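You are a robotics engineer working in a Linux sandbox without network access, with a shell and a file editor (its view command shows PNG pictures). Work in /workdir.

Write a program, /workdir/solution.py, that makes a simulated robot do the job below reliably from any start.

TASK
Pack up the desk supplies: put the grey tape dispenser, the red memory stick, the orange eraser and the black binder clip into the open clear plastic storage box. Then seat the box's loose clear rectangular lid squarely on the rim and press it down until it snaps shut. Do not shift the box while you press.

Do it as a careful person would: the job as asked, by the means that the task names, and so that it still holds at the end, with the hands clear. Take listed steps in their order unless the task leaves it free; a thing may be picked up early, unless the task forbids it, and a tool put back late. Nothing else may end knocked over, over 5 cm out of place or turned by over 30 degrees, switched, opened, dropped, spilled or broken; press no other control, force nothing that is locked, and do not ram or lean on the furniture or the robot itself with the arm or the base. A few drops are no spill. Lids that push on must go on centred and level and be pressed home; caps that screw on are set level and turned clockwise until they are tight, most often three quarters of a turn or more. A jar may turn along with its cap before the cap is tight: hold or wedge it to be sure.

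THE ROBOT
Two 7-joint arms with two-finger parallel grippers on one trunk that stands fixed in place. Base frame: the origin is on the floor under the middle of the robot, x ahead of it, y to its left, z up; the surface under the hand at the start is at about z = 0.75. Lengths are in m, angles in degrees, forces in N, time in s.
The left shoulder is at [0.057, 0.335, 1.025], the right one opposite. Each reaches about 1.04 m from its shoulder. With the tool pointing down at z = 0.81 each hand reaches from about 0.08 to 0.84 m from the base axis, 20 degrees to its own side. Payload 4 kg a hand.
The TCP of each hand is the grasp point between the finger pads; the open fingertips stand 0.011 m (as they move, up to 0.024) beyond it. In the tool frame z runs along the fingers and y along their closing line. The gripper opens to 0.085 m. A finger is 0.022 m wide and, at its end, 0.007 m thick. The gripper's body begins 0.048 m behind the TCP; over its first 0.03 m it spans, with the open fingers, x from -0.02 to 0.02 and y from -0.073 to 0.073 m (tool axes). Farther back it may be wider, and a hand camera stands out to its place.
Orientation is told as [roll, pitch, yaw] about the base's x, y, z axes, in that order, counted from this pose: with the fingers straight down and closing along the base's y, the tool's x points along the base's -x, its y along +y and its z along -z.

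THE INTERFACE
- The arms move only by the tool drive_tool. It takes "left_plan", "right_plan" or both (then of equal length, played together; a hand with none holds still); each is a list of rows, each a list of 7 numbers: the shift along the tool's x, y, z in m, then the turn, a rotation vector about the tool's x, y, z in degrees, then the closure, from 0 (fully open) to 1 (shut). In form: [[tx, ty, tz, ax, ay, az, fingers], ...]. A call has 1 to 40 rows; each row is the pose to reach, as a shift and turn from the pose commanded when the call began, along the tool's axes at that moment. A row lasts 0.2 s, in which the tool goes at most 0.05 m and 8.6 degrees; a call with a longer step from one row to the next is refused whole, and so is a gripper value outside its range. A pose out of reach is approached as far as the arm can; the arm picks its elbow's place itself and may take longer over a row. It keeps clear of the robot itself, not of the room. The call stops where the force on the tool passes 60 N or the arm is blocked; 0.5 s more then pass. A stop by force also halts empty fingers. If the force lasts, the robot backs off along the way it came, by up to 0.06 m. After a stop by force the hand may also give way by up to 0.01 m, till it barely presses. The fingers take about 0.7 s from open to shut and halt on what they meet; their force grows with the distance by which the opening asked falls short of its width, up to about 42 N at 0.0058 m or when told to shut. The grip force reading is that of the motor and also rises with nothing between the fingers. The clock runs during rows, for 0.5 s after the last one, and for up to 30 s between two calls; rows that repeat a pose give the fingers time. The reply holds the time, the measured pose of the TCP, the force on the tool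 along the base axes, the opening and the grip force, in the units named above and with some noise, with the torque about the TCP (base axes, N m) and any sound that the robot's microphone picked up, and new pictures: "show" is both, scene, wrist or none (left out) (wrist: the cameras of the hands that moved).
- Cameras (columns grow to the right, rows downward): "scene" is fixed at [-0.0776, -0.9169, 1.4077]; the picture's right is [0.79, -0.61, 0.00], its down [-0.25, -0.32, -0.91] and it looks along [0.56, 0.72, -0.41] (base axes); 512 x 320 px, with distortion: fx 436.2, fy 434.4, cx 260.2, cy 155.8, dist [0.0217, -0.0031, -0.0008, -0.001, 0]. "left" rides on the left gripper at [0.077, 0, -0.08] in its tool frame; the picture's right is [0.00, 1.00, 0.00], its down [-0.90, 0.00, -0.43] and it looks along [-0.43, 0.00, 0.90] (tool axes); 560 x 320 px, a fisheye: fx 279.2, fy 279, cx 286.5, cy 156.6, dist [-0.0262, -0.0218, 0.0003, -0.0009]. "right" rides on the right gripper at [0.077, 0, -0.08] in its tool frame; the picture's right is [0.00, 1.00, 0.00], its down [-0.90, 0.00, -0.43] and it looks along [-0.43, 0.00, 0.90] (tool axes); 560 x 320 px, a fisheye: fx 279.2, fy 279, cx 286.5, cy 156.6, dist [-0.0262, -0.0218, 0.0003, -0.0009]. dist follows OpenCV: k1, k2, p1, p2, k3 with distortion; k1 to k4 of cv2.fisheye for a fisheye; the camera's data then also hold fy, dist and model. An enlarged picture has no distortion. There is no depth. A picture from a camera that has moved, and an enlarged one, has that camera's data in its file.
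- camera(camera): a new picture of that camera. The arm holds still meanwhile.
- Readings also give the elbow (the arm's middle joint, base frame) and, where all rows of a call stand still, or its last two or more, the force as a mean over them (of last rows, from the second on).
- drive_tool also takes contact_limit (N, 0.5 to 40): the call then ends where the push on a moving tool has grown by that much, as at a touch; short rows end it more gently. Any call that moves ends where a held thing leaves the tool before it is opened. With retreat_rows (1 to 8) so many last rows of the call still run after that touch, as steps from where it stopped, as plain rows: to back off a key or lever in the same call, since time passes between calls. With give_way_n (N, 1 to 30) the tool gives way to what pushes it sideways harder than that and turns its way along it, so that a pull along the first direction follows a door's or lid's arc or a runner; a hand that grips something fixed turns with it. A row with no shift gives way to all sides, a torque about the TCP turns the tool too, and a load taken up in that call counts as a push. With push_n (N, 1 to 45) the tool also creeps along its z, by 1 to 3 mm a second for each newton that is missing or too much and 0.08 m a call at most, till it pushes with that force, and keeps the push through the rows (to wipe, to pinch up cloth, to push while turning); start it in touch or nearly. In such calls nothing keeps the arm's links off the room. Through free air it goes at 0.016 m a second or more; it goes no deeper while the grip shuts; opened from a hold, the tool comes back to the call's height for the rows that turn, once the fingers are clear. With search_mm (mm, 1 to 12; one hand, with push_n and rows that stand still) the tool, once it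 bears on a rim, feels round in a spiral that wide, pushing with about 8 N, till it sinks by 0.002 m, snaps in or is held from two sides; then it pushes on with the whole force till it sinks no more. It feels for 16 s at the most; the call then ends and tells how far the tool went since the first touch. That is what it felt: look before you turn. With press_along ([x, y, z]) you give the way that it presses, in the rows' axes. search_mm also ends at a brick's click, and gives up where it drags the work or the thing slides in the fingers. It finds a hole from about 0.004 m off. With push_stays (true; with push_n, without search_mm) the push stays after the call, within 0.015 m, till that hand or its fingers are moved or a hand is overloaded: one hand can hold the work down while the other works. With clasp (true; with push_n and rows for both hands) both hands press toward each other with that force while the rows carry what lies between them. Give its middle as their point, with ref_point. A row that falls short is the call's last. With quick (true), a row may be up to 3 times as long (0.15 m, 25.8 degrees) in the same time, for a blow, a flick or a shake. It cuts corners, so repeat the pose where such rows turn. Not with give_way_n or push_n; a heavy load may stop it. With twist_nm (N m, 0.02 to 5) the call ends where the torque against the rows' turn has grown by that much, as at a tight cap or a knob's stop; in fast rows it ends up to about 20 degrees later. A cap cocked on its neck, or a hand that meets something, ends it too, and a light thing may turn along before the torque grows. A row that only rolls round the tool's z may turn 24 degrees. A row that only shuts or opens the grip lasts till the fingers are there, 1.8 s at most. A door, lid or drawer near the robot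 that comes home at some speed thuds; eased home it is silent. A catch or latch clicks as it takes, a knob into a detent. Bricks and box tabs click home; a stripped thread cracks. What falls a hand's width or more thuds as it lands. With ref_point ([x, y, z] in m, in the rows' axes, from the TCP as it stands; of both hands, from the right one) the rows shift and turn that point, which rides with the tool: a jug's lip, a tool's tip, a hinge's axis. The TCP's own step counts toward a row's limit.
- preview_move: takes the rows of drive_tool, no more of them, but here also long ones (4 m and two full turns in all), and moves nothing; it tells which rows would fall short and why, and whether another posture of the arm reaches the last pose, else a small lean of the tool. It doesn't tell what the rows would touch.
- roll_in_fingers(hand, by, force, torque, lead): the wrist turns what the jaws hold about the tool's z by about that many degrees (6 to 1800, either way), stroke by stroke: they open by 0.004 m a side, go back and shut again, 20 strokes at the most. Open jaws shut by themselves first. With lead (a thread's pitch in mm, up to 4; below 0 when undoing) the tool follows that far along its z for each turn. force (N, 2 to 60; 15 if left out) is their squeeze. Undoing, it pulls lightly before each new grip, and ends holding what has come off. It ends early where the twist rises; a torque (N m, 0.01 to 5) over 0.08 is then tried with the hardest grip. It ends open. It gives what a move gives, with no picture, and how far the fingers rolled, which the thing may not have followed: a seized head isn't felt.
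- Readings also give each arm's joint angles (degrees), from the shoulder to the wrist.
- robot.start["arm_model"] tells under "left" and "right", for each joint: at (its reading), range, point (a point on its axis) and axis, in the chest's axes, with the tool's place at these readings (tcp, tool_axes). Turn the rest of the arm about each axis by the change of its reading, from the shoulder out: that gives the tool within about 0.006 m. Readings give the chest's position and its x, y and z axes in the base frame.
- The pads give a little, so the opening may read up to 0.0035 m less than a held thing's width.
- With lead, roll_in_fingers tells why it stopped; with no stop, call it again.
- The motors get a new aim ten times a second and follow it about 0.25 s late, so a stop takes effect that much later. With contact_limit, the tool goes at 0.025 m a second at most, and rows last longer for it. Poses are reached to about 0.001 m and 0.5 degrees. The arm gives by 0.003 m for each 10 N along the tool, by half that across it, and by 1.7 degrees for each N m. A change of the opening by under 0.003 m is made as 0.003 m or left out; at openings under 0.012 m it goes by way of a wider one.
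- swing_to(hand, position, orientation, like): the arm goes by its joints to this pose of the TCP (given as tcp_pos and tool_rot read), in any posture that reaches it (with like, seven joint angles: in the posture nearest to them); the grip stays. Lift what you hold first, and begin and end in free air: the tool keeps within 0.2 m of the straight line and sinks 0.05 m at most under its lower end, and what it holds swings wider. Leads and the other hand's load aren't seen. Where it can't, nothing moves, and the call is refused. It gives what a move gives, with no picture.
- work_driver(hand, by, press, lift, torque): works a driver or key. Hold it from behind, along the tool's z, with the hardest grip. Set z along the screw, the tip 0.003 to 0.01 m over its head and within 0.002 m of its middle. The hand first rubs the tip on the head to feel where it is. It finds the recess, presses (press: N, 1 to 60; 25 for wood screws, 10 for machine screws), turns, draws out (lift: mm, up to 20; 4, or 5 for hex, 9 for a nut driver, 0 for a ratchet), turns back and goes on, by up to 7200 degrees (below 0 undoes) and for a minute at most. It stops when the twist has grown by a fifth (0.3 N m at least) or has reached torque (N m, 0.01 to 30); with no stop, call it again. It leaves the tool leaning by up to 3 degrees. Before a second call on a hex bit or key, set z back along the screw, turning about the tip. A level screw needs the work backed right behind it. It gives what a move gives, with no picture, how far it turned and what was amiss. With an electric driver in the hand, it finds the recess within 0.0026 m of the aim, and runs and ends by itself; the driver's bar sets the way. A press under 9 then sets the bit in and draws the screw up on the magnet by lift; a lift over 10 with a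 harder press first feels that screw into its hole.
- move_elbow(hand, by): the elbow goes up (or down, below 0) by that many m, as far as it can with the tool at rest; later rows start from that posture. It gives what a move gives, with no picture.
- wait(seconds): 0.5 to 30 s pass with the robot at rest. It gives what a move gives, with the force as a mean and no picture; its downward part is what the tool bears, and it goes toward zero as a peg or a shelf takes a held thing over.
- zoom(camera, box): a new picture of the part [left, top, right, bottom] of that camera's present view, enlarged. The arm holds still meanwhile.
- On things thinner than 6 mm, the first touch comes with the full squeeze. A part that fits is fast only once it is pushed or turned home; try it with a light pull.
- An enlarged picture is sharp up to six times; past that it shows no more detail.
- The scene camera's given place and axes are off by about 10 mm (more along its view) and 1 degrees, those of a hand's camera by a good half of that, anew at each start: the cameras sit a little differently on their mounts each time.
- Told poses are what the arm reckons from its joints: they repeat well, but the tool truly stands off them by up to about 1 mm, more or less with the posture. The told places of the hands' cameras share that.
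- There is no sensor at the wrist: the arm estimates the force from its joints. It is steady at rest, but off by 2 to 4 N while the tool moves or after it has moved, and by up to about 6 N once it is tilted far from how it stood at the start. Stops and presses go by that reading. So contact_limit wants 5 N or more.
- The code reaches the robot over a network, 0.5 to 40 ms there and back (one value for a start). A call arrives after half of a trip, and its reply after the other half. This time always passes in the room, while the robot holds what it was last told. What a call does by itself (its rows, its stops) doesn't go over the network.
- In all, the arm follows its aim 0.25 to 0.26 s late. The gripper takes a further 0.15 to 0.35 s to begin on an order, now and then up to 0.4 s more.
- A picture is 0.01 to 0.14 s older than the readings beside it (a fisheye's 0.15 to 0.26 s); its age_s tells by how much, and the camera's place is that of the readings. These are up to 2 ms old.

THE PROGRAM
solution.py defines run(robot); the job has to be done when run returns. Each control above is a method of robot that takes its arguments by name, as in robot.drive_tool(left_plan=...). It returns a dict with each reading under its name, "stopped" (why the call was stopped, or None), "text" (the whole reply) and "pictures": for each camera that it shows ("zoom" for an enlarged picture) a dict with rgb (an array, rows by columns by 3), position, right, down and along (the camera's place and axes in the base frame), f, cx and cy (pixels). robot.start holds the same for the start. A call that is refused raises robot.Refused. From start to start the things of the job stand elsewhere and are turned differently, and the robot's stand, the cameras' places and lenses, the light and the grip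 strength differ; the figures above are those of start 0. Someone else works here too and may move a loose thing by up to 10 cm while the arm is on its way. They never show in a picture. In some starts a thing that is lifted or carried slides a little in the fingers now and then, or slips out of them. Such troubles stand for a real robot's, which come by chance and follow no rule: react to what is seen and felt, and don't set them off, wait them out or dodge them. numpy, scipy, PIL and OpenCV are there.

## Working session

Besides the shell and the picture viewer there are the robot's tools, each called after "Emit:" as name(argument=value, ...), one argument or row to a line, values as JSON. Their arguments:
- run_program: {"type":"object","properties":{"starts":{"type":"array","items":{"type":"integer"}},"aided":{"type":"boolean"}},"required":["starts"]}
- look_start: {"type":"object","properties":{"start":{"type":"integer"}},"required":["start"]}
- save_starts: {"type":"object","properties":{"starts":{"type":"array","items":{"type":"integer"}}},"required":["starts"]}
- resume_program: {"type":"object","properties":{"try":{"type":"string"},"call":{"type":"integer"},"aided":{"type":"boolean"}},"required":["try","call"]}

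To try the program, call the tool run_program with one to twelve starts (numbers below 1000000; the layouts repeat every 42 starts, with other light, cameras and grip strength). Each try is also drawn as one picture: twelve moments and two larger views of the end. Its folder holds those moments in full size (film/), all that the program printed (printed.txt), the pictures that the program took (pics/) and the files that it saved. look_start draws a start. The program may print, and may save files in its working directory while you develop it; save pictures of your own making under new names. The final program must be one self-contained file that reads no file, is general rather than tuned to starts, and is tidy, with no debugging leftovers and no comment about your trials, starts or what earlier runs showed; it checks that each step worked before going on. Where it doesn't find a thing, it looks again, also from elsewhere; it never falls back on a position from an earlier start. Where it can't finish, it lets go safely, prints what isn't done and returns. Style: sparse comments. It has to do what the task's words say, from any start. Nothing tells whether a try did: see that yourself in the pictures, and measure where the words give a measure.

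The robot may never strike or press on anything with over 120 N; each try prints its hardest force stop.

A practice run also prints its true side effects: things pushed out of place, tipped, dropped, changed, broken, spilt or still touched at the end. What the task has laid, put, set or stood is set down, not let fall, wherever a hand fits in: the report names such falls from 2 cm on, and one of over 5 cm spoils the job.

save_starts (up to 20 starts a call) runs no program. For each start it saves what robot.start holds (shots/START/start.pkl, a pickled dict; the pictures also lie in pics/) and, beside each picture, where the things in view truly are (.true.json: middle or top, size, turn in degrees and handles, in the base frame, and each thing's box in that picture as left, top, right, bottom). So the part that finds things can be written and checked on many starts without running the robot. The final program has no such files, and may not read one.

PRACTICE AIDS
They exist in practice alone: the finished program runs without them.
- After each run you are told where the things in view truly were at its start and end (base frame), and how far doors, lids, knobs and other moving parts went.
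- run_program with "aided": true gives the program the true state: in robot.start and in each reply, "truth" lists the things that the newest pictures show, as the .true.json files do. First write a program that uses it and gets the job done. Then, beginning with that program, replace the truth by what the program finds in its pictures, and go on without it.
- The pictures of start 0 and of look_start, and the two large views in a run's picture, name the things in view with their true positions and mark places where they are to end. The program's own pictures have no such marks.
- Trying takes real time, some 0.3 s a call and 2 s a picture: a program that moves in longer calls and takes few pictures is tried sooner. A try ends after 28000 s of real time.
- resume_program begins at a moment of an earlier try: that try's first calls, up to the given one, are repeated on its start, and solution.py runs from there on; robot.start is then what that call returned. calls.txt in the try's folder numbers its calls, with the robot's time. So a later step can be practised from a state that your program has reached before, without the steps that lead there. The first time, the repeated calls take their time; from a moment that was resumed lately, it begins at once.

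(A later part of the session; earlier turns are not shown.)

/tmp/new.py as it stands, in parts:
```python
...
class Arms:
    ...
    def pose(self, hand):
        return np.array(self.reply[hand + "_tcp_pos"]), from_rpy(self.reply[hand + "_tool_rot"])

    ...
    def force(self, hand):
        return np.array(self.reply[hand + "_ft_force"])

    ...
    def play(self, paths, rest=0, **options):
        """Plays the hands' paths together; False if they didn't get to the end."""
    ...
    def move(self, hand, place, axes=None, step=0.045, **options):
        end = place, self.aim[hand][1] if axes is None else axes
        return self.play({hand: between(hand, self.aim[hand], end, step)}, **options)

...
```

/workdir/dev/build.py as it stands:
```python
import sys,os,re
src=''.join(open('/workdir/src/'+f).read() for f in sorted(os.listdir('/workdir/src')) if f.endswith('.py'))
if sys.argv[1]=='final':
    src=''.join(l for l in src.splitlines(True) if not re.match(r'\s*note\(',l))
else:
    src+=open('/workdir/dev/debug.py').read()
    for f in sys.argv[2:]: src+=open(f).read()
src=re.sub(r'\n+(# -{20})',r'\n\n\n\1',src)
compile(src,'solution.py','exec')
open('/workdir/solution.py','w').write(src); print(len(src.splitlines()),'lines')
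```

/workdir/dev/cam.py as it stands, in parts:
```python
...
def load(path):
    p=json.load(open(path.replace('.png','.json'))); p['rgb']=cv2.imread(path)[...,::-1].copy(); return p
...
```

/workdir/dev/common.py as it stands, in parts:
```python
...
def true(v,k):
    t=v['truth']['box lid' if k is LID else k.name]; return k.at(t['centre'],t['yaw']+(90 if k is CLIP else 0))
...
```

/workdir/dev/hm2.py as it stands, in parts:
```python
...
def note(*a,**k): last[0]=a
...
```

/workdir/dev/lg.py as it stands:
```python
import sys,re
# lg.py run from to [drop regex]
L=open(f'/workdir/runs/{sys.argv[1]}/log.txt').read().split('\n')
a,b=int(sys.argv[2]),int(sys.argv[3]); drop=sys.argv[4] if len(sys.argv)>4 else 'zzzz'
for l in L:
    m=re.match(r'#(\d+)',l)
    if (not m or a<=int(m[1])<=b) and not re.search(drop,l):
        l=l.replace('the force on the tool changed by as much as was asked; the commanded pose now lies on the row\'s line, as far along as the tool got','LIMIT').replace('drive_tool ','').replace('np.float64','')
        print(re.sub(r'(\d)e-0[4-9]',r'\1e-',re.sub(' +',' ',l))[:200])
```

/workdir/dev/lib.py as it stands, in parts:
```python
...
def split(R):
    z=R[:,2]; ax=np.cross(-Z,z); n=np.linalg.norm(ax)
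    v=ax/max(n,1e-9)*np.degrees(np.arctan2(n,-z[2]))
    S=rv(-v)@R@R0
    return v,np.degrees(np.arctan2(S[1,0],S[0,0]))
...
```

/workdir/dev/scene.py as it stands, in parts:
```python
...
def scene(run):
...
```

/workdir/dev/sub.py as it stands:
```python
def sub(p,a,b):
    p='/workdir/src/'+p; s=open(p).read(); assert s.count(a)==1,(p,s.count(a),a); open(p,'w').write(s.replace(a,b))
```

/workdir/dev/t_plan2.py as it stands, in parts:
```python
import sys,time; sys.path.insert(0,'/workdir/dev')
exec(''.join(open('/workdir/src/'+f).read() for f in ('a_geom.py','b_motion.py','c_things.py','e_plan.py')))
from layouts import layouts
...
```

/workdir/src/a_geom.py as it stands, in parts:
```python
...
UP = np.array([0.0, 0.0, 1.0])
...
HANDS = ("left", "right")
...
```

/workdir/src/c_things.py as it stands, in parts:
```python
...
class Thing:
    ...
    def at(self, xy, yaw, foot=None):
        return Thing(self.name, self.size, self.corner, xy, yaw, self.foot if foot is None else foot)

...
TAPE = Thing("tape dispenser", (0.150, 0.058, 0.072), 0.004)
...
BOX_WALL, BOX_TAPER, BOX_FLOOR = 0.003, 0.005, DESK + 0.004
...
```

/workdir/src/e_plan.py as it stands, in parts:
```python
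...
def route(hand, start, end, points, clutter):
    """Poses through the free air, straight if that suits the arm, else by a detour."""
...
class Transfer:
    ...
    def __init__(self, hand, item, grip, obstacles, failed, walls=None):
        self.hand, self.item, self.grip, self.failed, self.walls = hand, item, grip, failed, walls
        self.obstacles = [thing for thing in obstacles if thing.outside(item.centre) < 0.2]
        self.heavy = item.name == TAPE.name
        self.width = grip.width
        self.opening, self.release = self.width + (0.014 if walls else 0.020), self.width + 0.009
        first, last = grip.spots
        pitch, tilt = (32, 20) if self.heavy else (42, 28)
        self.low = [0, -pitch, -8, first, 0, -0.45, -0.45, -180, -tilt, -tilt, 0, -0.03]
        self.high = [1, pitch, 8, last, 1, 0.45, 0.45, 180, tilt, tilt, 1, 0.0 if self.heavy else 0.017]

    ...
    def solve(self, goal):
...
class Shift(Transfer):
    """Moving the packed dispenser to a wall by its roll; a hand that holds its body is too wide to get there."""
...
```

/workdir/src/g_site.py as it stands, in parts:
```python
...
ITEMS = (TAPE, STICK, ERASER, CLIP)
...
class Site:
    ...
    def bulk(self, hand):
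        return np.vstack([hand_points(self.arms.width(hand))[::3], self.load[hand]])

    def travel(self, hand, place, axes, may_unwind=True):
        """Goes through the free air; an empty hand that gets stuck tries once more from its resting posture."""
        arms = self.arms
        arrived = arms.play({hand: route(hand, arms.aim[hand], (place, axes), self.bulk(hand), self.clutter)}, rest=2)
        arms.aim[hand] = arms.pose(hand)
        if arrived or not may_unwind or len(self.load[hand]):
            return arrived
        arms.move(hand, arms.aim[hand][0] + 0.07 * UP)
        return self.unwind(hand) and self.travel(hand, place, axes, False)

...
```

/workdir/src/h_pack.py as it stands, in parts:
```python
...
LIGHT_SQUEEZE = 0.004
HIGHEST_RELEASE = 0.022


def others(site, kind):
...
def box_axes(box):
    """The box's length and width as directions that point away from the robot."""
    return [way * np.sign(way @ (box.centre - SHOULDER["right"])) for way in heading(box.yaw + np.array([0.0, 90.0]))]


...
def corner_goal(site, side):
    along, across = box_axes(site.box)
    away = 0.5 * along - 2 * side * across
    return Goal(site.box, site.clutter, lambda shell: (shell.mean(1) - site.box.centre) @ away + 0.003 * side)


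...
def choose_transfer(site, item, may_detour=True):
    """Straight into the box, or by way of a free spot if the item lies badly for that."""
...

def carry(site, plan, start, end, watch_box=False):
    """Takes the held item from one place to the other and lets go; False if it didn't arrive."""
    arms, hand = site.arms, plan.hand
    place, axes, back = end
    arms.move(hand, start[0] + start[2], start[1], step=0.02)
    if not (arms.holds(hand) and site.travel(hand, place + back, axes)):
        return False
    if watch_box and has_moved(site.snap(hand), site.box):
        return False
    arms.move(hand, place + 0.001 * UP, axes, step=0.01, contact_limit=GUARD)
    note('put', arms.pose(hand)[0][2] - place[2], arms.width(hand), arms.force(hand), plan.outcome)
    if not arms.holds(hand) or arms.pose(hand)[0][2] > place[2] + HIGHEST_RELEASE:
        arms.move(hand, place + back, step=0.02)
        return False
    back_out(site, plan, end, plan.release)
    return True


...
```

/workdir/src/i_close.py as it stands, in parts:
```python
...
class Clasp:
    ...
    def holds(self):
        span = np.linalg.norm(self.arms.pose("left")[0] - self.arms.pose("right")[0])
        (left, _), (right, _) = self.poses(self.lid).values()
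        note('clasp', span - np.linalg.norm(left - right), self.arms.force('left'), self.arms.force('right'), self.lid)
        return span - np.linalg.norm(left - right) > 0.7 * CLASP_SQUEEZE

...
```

```bash
cd /workdir; cat > /tmp/e1.py <<'E'
from sub import sub
sub('g_site.py','''    def travel(self, hand, place, axes, may_unwind=True):''','''    def travel(self, hand, place, axes, may_unwind=True, **options):''')
sub('g_site.py','''        arrived = arms.play({hand: route(hand, arms.aim[hand], (place, axes), self.bulk(hand), self.clutter)}, rest=2)
''','''        way = route(hand, arms.aim[hand], (place, axes), self.bulk(hand), self.clutter)
        arrived = arms.play({hand: way}, rest=2, **options)
''')
sub('e_plan.py','''        self.width = grip.width
''','''        self.width, self.sag = grip.width, 0.0
''')
sub('h_pack.py','''HIGHEST_RELEASE = 0.022
''','''HIGHEST_RELEASE = 0.022
SAG, SAG_FORCE = 0.03, 5.0
''')
sub('h_pack.py','''def carry(site, plan, start, end, watch_box=False):''','''def haul(site, plan, above, axes):
    """The level part of the way. If the dispenser slips down onto the rim, that is felt and it is carried higher."""
    arms, hand = site.arms, plan.hand
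    if not plan.heavy:
        return site.travel(hand, above, axes)
    if not plan.sag:
        if site.travel(hand, above, axes, contact_limit=SAG_FORCE):
            return True
        note('SAG', arms.force(hand), arms.pose(hand)[0], above)
        plan.sag = SAG
        arms.move(hand, arms.aim[hand][0] + SAG * UP, step=0.01)
    if arms.holds(hand):
        site.travel(hand, above + SAG * UP, axes)
    return arms.holds(hand) and np.linalg.norm(arms.pose(hand)[0] - above - SAG * UP) < 0.012


def carry(site, plan, start, end, watch_box=False):''')
sub('h_pack.py','''site.travel(hand, place + back, axes)):
        return False
    if watch_box''','''haul(site, plan, place + back, axes)):
        return False
    if watch_box''')
sub('h_pack.py','''place[2] + HIGHEST_RELEASE:
        arms.move(hand, place + back, step=0.02)''','''place[2] + plan.sag + HIGHEST_RELEASE:
        arms.move(hand, place + back + plan.sag * UP, step=0.02)''')
E
PYTHONPATH=dev python /tmp/e1.py; python dev/build.py dev; awk 'length>124' src/*.py | grep -v "note("
```

```text
1726 lines
```

Emit:
run_program(
  starts=[273082,176,167,153,178,145,183,187],
  aided=true,
)

```text
start 273082: the program ran to its end; ended at 338 s after 150 calls; force stops 0; side effects: none; picture: runs/053_start273082/film.png
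truly, at the start (base frame, m): tape dispenser middle [0.59, -0.418, 0.786], turned 146.0 degrees; storage box middle [0.699, -0.197, 0.801], turned 76.0 degrees; memory stick middle [0.615, 0.313, 0.755], turned -167.0 degrees; eraser middle [0.549, -0.186, 0.756], turned 45.0 degrees; binder clip middle [0.606, 0.238, 0.758], turned -56.0 degrees
truly, at the end (base frame, m): tape dispenser middle [0.658, -0.212, 0.79], turned -104.0 degrees; storage box middle [0.698, -0.196, 0.801], turned 76.0 degrees; memory stick middle [0.749, -0.145, 0.759], turned 67.0 degrees; eraser middle [0.725, -0.21, 0.76], turned -13.0 degrees; binder clip middle [0.716, -0.27, 0.762], turned 79.0 degrees; box lid middle [0.697, -0.196, 0.851], turned -104.0 degrees
truly, parts that move: stapler arm turns from -22 (shut) to 0 (open) degrees: -22 at the start, -22 to -22 on the way, -22 at the end; clip box lid turns from 0 (shut) to 150 (open) degrees: -0 at the start, -0 to -0 on the way, -0 at the end; clear report folder cover flap turns from 0 (shut) to 180 (open) degrees: -0 at the start, -0 to -0 on the way, -0 at the end; display book cover flap turns from 0 (shut) to 180 (open) degrees: -0 at the start, -0 to -0 on the way, -0 at the end
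The box is packed and shut.
calls 150 pics 40 cpu 27

start 176: the program ran to its end; ended at 488 s after 210 calls; force stops 0; side effects: none; picture: runs/053_start176/film.png
truly, at the start (base frame, m): tape dispenser middle [0.542, -0.356, 0.786], turned -161.0 degrees; storage box middle [0.833, -0.086, 0.801], turned 86.0 degrees; memory stick middle [0.539, 0.275, 0.755], turned -128.0 degrees; eraser middle [0.651, -0.04, 0.756], turned -168.0 degrees; binder clip middle [0.558, 0.179, 0.758], turned -3.0 degrees
truly, at the end (base frame, m): tape dispenser middle [0.859, -0.11, 0.79], turned 90.0 degrees; storage box middle [0.832, -0.087, 0.801], turned 87.0 degrees; memory stick middle [0.813, -0.003, 0.759], turned 146.0 degrees; eraser middle [0.799, -0.097, 0.76], turned -91.0 degrees; binder clip middle [0.802, -0.018, 0.768], turned 83.0 degrees
truly, parts that move: stapler arm turns from -22 (shut) to 0 (open) degrees: -22 at the start, -22 to -22 on the way, -22 at the end; clip box lid turns from 0 (shut) to 150 (open) degrees: -0 at the start, -0 to -0 on the way, -0 at the end; clear report folder cover flap turns from 0 (shut) to 180 (open) degrees: -0 at the start, -0 to -0 on the way, -0 at the end; left cable flap turns from 0 (shut) to 100 (open) degrees: -0 at the start, -0 to -0 on the way, -0 at the end
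The box is packed and shut.
calls 210 pics 50 cpu 34

start 167: the program ran to its end; ended at 482 s after 218 calls; force stops 0; side effects: none; picture: runs/053_start167/film.png
truly, at the start (base frame, m): tape dispenser middle [0.664, -0.358, 0.786], turned 172.0 degrees; storage box middle [0.84, -0.111, 0.801], turned -138.0 degrees; memory stick middle [0.677, 0.106, 0.755], turned 163.0 degrees; eraser middle [0.614, -0.102, 0.756], turned 112.0 degrees; binder clip middle [0.718, 0.213, 0.758], turned 105.0 degrees
truly, at the end (base frame, m): tape dispenser middle [0.797, -0.099, 0.79], turned -137.0 degrees; storage box middle [0.842, -0.11, 0.801], turned -138.0 degrees; memory stick middle [0.861, -0.131, 0.759], turned 166.0 degrees; eraser middle [0.92, -0.075, 0.76], turned 144.0 degrees; binder clip middle [0.903, -0.09, 0.767], turned 56.0 degrees
truly, parts that move: stapler arm turns from -22 (shut) to 0 (open) degrees: -22 at the start, -22 to -22 on the way, -22 at the end; clip box lid turns from 0 (shut) to 150 (open) degrees: -0 at the start, -0 to -0 on the way, -0 at the end; clear report folder cover flap turns from 0 (shut) to 180 (open) degrees: -0 at the start, -0 to -0 on the way, -0 at the end
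The box is packed and shut.
calls 218 pics 52 cpu 33

start 153: the program ran to its end; ended at 387 s after 169 calls; force stops 0; side effects: none; picture: runs/053_start153/film.png
truly, at the start (base frame, m): tape dispenser middle [0.692, -0.273, 0.786], turned 124.0 degrees; storage box middle [0.807, -0.024, 0.801], turned 102.0 degrees; memory stick middle [0.511, 0.202, 0.755], turned 144.0 degrees; eraser middle [0.525, -0.245, 0.756], turned 88.0 degrees; binder clip middle [0.57, 0.407, 0.758], turned -79.0 degrees
truly, at the end (base frame, m): tape dispenser middle [0.746, -0.055, 0.79], turned 96.0 degrees; storage box middle [0.78, -0.028, 0.801], turned 94.0 degrees; memory stick middle [0.814, 0.033, 0.759], turned -87.0 degrees; eraser middle [0.817, -0.06, 0.76], turned -174.0 degrees; binder clip middle [0.802, 0.019, 0.771], turned 150.0 degrees; clear report folder cover flap middle [0.643, -0.626, 0.754], turned to -0.0 degrees (shut 0.0, open 180.0); report folder middle [0.643, -0.627, 0.753], turned 90.0 degrees
truly, parts that move: clear report folder cover flap turns from 0 (shut) to 180 (open) degrees: -0 at the start, -0 to -0 on the way, -0 at the end; stapler arm turns from -22 (shut) to 0 (open) degrees: -22 at the start, -22 to -22 on the way, -22 at the end; clip box lid turns from 0 (shut) to 150 (open) degrees: -0 at the start, -0 to -0 on the way, -0 at the end
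The box is packed and shut.
calls 169 pics 43 cpu 25

start 178: the program ran to its end; ended at 424 s after 183 calls; force stops 0; side effects: none; picture: runs/053_start178/film.png
truly, at the start (base frame, m): tape dispenser middle [0.601, -0.413, 0.786], turned -111.0 degrees; storage box middle [0.82, -0.133, 0.801], turned -2.0 degrees; memory stick middle [0.581, 0.094, 0.755], turned -101.0 degrees; eraser middle [0.798, -0.257, 0.756], turned 178.0 degrees; binder clip middle [0.661, 0.361, 0.758], turned 94.0 degrees
truly, at the end (base frame, m): tape dispenser middle [0.801, -0.164, 0.79], turned -4.0 degrees; storage box middle [0.82, -0.128, 0.801], turned -3.0 degrees; memory stick middle [0.899, -0.158, 0.759], turned -87.0 degrees; eraser middle [0.861, -0.103, 0.76], turned -94.0 degrees; binder clip middle [0.827, -0.099, 0.762], turned -9.0 degrees
truly, parts that move: stapler arm turns from -22 (shut) to 0 (open) degrees: -22 at the start, -22 to -22 on the way, -22 at the end; clip box lid turns from 0 (shut) to 150 (open) degrees: -0 at the start, -0 to -0 on the way, -0 at the end; clear report folder cover flap turns from 0 (shut) to 180 (open) degrees: -0 at the start, -0 to -0 on the way, -0 at the end; display book cover flap turns from 0 (shut) to 180 (open) degrees: -0 at the start, -0 to -0 on the way, -0 at the end; left cable flap turns from 0 (shut) to 100 (open) degrees: -0 at the start, -0 to -0 on the way, -0 at the end
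The box is packed and shut.
calls 183 pics 47 cpu 38

start 145: the program ran to its end; ended at 467 s after 198 calls; force stops 0; side effects: none; picture: runs/053_start145/film.png
truly, at the start (base frame, m): tape dispenser middle [0.701, -0.395, 0.786], turned 19.0 degrees; storage box middle [0.801, -0.068, 0.801], turned 130.0 degrees; memory stick middle [0.559, 0.313, 0.755], turned -133.0 degrees; eraser middle [0.505, -0.062, 0.756], turned 41.0 degrees; binder clip middle [0.559, 0.436, 0.758], turned -44.0 degrees
truly, at the end (base frame, m): tape dispenser middle [0.762, -0.087, 0.79], turned -51.0 degrees; storage box middle [0.796, -0.07, 0.801], turned 130.0 degrees; memory stick middle [0.825, -0.054, 0.759], turned -140.0 degrees; eraser middle [0.792, -0.014, 0.76], turned 37.0 degrees; binder clip middle [0.859, -0.102, 0.762], turned 125.0 degrees
truly, parts that move: stapler arm turns from -22 (shut) to 0 (open) degrees: -22 at the start, -22 to -22 on the way, -22 at the end; clip box lid turns from 0 (shut) to 150 (open) degrees: -0 at the start, -0 to -0 on the way, -0 at the end; clear report folder cover flap turns from 0 (shut) to 180 (open) degrees: -0 at the start, -0 to -0 on the way, -0 at the end; display book cover flap turns from 0 (shut) to 180 (open) degrees: -0 at the start, -0 to -0 on the way, -0 at the end
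The box is packed and shut.
calls 198 pics 43 cpu 27

start 183: the program ran to its end; ended at 563 s after 242 calls; force stops 0; side effects: none; picture: runs/053_start183/film.png
truly, at the start (base frame, m): tape dispenser middle [0.602, -0.472, 0.786], turned 145.0 degrees; storage box middle [0.84, -0.139, 0.801], turned -112.0 degrees; memory stick middle [0.599, 0.226, 0.755], turned 178.0 degrees; eraser middle [0.61, -0.23, 0.756], turned -55.0 degrees; binder clip middle [0.648, 0.378, 0.758], turned 2.0 degrees
truly, at the end (base frame, m): tape dispenser middle [0.791, -0.146, 0.79], turned -113.0 degrees; storage box middle [0.836, -0.137, 0.801], turned -113.0 degrees; memory stick middle [0.865, -0.144, 0.759], turned -165.0 degrees; eraser middle [0.85, -0.189, 0.76], turned -21.0 degrees; binder clip middle [0.898, -0.081, 0.762], turned 159.0 degrees
truly, parts that move: stapler arm turns from -22 (shut) to 0 (open) degrees: -22 at the start, -22 to -22 on the way, -22 at the end; clip box lid turns from 0 (shut) to 150 (open) degrees: -0 at the start, -0 to -0 on the way, -0 at the end; clear report folder cover flap turns from 0 (shut) to 180 (open) degrees: -0 at the start, -0 to -0 on the way, -0 at the end; display book cover flap turns from 0 (shut) to 180 (open) degrees: -0 at the start, -0 to -0 on the way, -0 at the end; left cable flap turns from 0 (shut) to 100 (open) degrees: -0 at the start, -0 to -0 on the way, -0 at the end
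The box is packed and shut.
calls 242 pics 52 cpu 37

start 187: the program ran to its end; ended at 478 s after 198 calls; force stops 0; side effects: none; picture: runs/053_start187/film.png
truly, at the start (base frame, m): tape dispenser middle [0.701, -0.395, 0.786], turned 19.0 degrees; storage box middle [0.801, -0.068, 0.801], turned 130.0 degrees; memory stick middle [0.559, 0.313, 0.755], turned -133.0 degrees; eraser middle [0.505, -0.062, 0.756], turned 41.0 degrees; binder clip middle [0.559, 0.436, 0.758], turned -44.0 degrees
truly, at the end (base frame, m): tape dispenser middle [0.759, -0.083, 0.79], turned -50.0 degrees; storage box middle [0.799, -0.069, 0.801], turned 130.0 degrees; memory stick middle [0.83, -0.059, 0.759], turned 45.0 degrees; eraser middle [0.802, -0.024, 0.76], turned 40.0 degrees; binder clip middle [0.865, -0.114, 0.762], turned -78.0 degrees
truly, parts that move: stapler arm turns from -22 (shut) to 0 (open) degrees: -22 at the start, -22 to -22 on the way, -22 at the end; clip box lid turns from 0 (shut) to 150 (open) degrees: -0 at the start, -0 to -0 on the way, -0 at the end; clear report folder cover flap turns from 0 (shut) to 180 (open) degrees: -0 at the start, -0 to -0 on the way, -0 at the end; display book cover flap turns from 0 (shut) to 180 (open) degrees: -0 at the start, -0 to -0 on the way, -0 at the end
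The box is packed and shut.
calls 198 pics 43 cpu 28
```

```bash
cd /workdir; grep -H "SAG" runs/053*/log.txt | cut -c6-150; python dev/lg.py 053_start153 29 62 | cut -c1-210; grep -c . runs/053_start153/log.txt; grep "TRUE storage" runs/053_start153/log.txt | cut -c1-100
```

```text
#29 t57 close look tape dispenser <tape d 0.692,-0.272,124 err 0.2,0.8,0.0> 0.0000
#29 t57 plan tape dispenser right 0 0.0003 0.0040 [0.42 0.53 1.62 0 0.38 -0.12 -0.12 -1.64 8.73 -17.3 0.57 -0.01]
#31 t63 pre-grasp <tape d 0.689,-0.270,123 err -3.0,3.1,-1.0> 0.0673
#34 t72 gripped 0.0585 0.0580 <tape d 0.692,-0.272,124 err 0.2,0.8,0.0>
#35 t72 in hand tape dispenser 0 0.6922 -0.2722 124 0.7500 True
#36 t72 TRUE tape dispenser [0.693, -0.273, 0.913] 124 tilt 0 [0.876, 0.949]
#37 t74 TRUE tape dispenser [0.808, -0.059, 0.926] 102 tilt 21 [0.875, 0.977]
#38 t84 moved? <storag 0.807,-0.024,103 err 0.3,0.1,0.6> 0.0943 0.0000 0.0000
#39 t84 TRUE tape dispenser [0.83, -0.048, 0.804] 101 tilt 21 [0.754, 0.854]
#39 t91 put 0.0006 0.0585 [-0.3 -0.5 -5.3] <tape d 0.831,-0.047,102 err 0.9,1.5,0.8>
#40 t91 TRUE tape dispenser [0.839, -0.042, 0.79] 102 tilt 0 [0.754, 0.826]
#43 t98 close look tape dispenser <tape d 0.839,-0.042,102 err 0.1,0.4,0.0> 0.0000
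#43 t98 follow box <storag 0.806,-0.024,103 err 0.2,-0.1,0.6> 0.8113
#43 t98 room <tape d 0.839,-0.042,102 err 0.1,0.4,0.0> 0.0282 0.0386 left 0.0025 [1 32 8 0.04 0.76 -0.11 0.25 0.77 5.2 -1.98 0.59 -0.02]
#48 t117 gripped 0.0204 0.0190 <tape d 0.839,-0.042,102 err 1.1,0.4,0.0>
#48 t117 in hand tape dispenser 0 0.8391 -0.0416 102 0.7540 False
#50 t118 TRUE tape dispenser [0.772, -0.057, 0.802] 103 tilt 7 [0.757, 0.848]
#50 t118 TRUE storage box [0.781, -0.028, 0.801] 93 tilt 0 [0.75, 0.852]
#51 t120 TRUE tape dispenser [0.772, -0.057, 0.798] 103 tilt 6 [0.754, 0.842]
#52 t121 TRUE tape dispenser [0.77, -0.054, 0.79] 104 tilt 0 [0.754, 0.826]
#56 t134 close look tape dispenser <tape d 0.768,-0.056,105 err -2.0,-1.8,1.0> 0.0911
#58 t137 close look tape dispenser <tape d 0.770,-0.054,104 err 0.1,0.1,0.0> 0.0000
#58 t137 follow box <storag 0.797,-0.025,101 err 16.3,4.3,7.5> 0.1226
#62 t141 outline right <storag 0.781,-0.028,94 err 0.2,0.6,-0.2> 0.8774
#62 t141 room <tape d 0.770,-0.054,104 err 0.1,0.1,0.0> 0.0128 0.0378 left 0.0034 [0.89 26.6 -0.78 0.02 0.83 -0.11 0.25 0.89 4.18 -2.38 0.89 -0.01]

111
#50 t118    TRUE storage box [0.781, -0.028, 0.801] 93 tilt 0 [0.75, 0.852]
```

```bash
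cd /workdir; cat > dev/room.py <<'E'
import glob,re,numpy as np
rows=[]
for f in sorted(glob.glob('/workdir/runs/0[345]*/log.txt')):
    if f.split('/')[3]<'037': continue
    L=open(f).read().split('\n')
    for i,l in enumerate(L):
        m=re.search(r'room <tape d (\S+),(\S+),.*?> (\S+) (\S+) (\w+) (\S+) \[(.*)\]',l)
        if not m or 'gripped' not in ''.join(L[i+1:i+3]) or 'tape' not in L[i+1]: continue
        seg=[]
        for k in L[i+1:]:
            if 'close look' in k: break
            seg.append(k)
        T=[re.search(r'TRUE tape dispenser \[(\S+), (\S+), (\S+)\] \S+ tilt (\S+) \[(\S+),',k) for k in seg]; T=[t for t in T if t]
        r=m[7].split()
        rows.append((float(m[3]),f.split('/')[3][:12],m[4],m[5][0],m[6],r[1],r[2],r[3],' '.join(f'{t[5][2:]}/{t[4]}' for t in T[:3]),'BOX' if any('TRUE storage' in k for k in seg) else ''))
print(len(rows))
for r in sorted(rows):
    if r[-1] or r[0]>0.014 or abs(float(r[6]))>3: print(*r)
import collections
print(collections.Counter(r[8][:3] for r in rows), collections.Counter(r[3] for r in rows))
E
python dev/room.py
```

```text
67
0.0008 039_start54 0.0375 r 0.0041 15.3 0.13 0.03 756/0 754/0 754/0 BOX
0.0012 047_start121 0.0375 r 0.0040 15.1 -0.07 0.03 756/0 76/4 754/4 BOX
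0.0013 038_start43 0.0375 r 0.0040 -0.56 5.12 0.03 754/4 76/2 754/2 
0.0018 046_start83 0.0377 r 0.0041 25.6 4.5 0.03 754/3 758/6 754/6 
0.0022 047_start116 0.0375 r 0.0041 -4.84 0.39 0.03 758/0 754/0 BOX
0.0034 047_start122 0.0376 r 0.0039 -24.8 -4.23 0.03 756/2 76/7 754/6 
0.0044 038_start44 0.0372 r 0.0040 24.9 -3.18 0.03 754/1 76/4 754/4 
0.0061 038_start46 0.0379 r 0.0040 20.5 -0.02 0.03 759/0 754/7 754/3 BOX
0.0063 039_start54 0.0378 r 0.0039 14.7 3.63 0.03 756/3 759/5 754/4 
0.0086 037_start26 0.0379 r 0.0039 -20.9 4.14 0.03 754/0 755/1 761/3 
0.0105 039_start55 0.0373 l 0.0040 26.9 3.6 0.03 755/2 756/7 754/5 
0.0145 053_start183 0.0379 r 0.0040 -25 3.11 0.03 756/2 762/4 754/4 
0.0179 043_start99 0.0377 r 0.0039 22.9 -6.36 0.02 754/4 759/4 754/4 
0.0184 047_start123 0.0375 l 0.0041 17.5 2.17 0.03 755/1 761/4 754/3 
0.0185 039_start57 0.0369 r 0.0041 -19.8 6.6 0.03 754/3 758/4 754/3 
0.0196 047_start116 0.0375 r 0.0040 2.13 -0.11 0.03 757/0 761/3 754/3 
0.0219 039_start61 0.0353 l 0.0040 19.6 4.31 0.03 755/2 76/3 754/3 
0.0226 037_start19 0.0373 l 0.0040 28.8 1.34 0.03 761/9 754/9 754/0 
0.0246 053_start145 0.0384 l 0.0038 31.3 2.94 0.04 754/2 758/10 754/10 
0.0246 053_start187 0.0371 l 0.0039 28.8 6.09 0.03 754/5 76/7 754/7 BOX
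0.0259 043_start103 0.0348 l 0.0040 19.8 4.41 0.02 755/4 762/2 755/2 
0.0282 053_start153 0.0386 l 0.0025 32 8 0.04 757/7 754/6 754/0 BOX
Counter({'758': 20, '756': 15, '754': 9, '757': 8, '759': 5, '755': 5, '761': 3, '76/': 2}) Counter({'r': 55, 'l': 12})
```

```bash
cd /workdir; cat dev/scene.py; cat > dev/room2.py <<'E'
exec(open('/workdir/dev/scene.py').read())
import re
class S(Site):
    def __init__(s): s.items,s.failed={},[]
for r in sys.argv[1:]:
    box,lid,cl,fe=scene(r); T=open(f'/workdir/runs/{r}/log.txt').read()
    p0=pickle.load(open(f'/workdir/runs/{r}/pics.pkl','rb'))['pics'][0]
    m=re.search(r'room <tape d (\S+?),(\S+?),(\S+) ',T); first=TAPE.at((float(m[1]),float(m[2])),float(m[3]),BOX_FLOOR)
    for shifted in (0,1):
        s=S(); s.box,s.lid,s.clutter,s.front_edge=box,lid,cl,fe
        s.items={k.name:true(p0,k) for k in ITEMS}; s.items[TAPE.name]=first
        if shifted:
            pl=max([Shift(h,first,box,cl).solve(corner_goal(s,sd)) for h,sd in product(HANDS,(-1,1))],key=lambda o:o.score); s.items[TAPE.name]=pl.outcome
        txt=f"{r} {shifted} {(s.items[TAPE.name].centre-box.centre)@box_axes(box)[1]:.3f}"
        for k in ITEMS[1:]:
            for a in range(3):
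                pl=choose_transfer(s,s.items[k.name]); s.items[k.name]=pl.outcome
                txt+=f" | {k.name[:3]}{'' if pl.goal.walled else '*'} {pl.score*1e3:.0f}/{pl.margin*1e3:.1f}"
                if pl.goal.walled: break
        print(txt,flush=True)
E
OMP_NUM_THREADS=1 python dev/room2.py 053_start153 053_start145 043_start103 037_start19 039_start61 039_start57
```

```text
exec(open('/workdir/dev/common.py').read())
def scene(run):
    "box, lid, clutter, front edge as the program saw them in a logged run"
    D=pickle.load(open(f'/workdir/runs/{run}/pics.pkl','rb')); P=D['pics']; fe=D['front_edge']
    V=[mkview(p,D['mounts'][p['hand']],p['width']) for p in P[:8]]
    T={}
    for p in P[:12]: T.update(p['truth'])
    v=dict(truth=T); box,lid=true(v,BOX),true(v,LID)
    cl=find_tall_clutter(V[7],fe); cl.append(find_low_clutter(V[1],fe,lid,[lid,box]+[true(v,k) for k in ITEMS if k.name in T]))
    return box,lid,cl,fe
053_start153 0 0.028 | mem* 20/15.1 | mem 7/4.2 | era* 19/15.3 | era 3/10.0 | bin 0/2.5
053_start153 1 -0.041 | mem 13/9.8 | era 12/6.9 | bin 7/5.3
053_start145 0 0.019 | mem 6/4.6 | era 7/10.5 | bin -4/1.1
053_start145 1 -0.033 | mem 9/5.5 | era 12/11.9 | bin 4/4.4
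043_start103 0 0.021 | mem* 20/12.1 | mem 7/8.2 | era 7/10.4 | bin -2/2.5
043_start103 1 -0.038 | mem 11/6.0 | era 12/7.6 | bin 5/3.4
037_start19 0 0.018 | mem 6/4.8 | era 7/10.7 | bin* 18/13.7 | bin -4/1.6
037_start19 1 -0.037 | mem 10/5.3 | era 13/9.9 | bin 8/4.9
039_start61 0 0.017 | mem* 20/12.0 | mem 8/6.3 | era 5/8.8 | bin* 18/16.3 | bin 0/3.4
039_start61 1 -0.038 | mem 11/5.5 | era 11/7.4 | bin 5/4.3
039_start57 0 0.017 | mem* 20/15.1 | mem 7/6.5 | era 4/9.7 | bin* 18/16.3 | bin -6/0.4
039_start57 1 -0.038 | mem* 20/15.1 | mem 10/6.6 | era 14/7.4 | bin* 18/16.3 | bin 12/8.5
```

```bash
cd /workdir; ls; ls src; grep -n "LIFT" -r src | head -20; wc -l src/*.py; ls runs | tail -20
```

```text
dev
final_v1.py
final_v2.py
pics
runs
shots
solution.py
src
src_bak039
src_bak047
start0
viz
a_geom.py
b_motion.py
c_things.py
d_vision.py
e_plan.py
f_lid.py
g_site.py
h_pack.py
i_close.py
z_run.py
src/h_pack.py:195:            if arms.move(hand, start + Shift.LIFT, step=0.004) and arms.move(hand, end + Shift.LIFT, axes, step=0.008):
src/e_plan.py:222:    LIFT = 0.007 * UP
  103 src/a_geom.py
   85 src/b_motion.py
  110 src/c_things.py
  347 src/d_vision.py
  227 src/e_plan.py
  150 src/f_lid.py
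  228 src/g_site.py
  199 src/h_pack.py
  195 src/i_close.py
   21 src/z_run.py
 1665 total
048_start275825
048_start283945
048_start31771
048_start413317
048_start499211
048_start529515
048_start573128
048_start744224
049_start273082
050_start273082
051_start273082
052_start273082
053_start145
053_start153
053_start167
053_start176
053_start178
053_start183
053_start187
053_start273082
```

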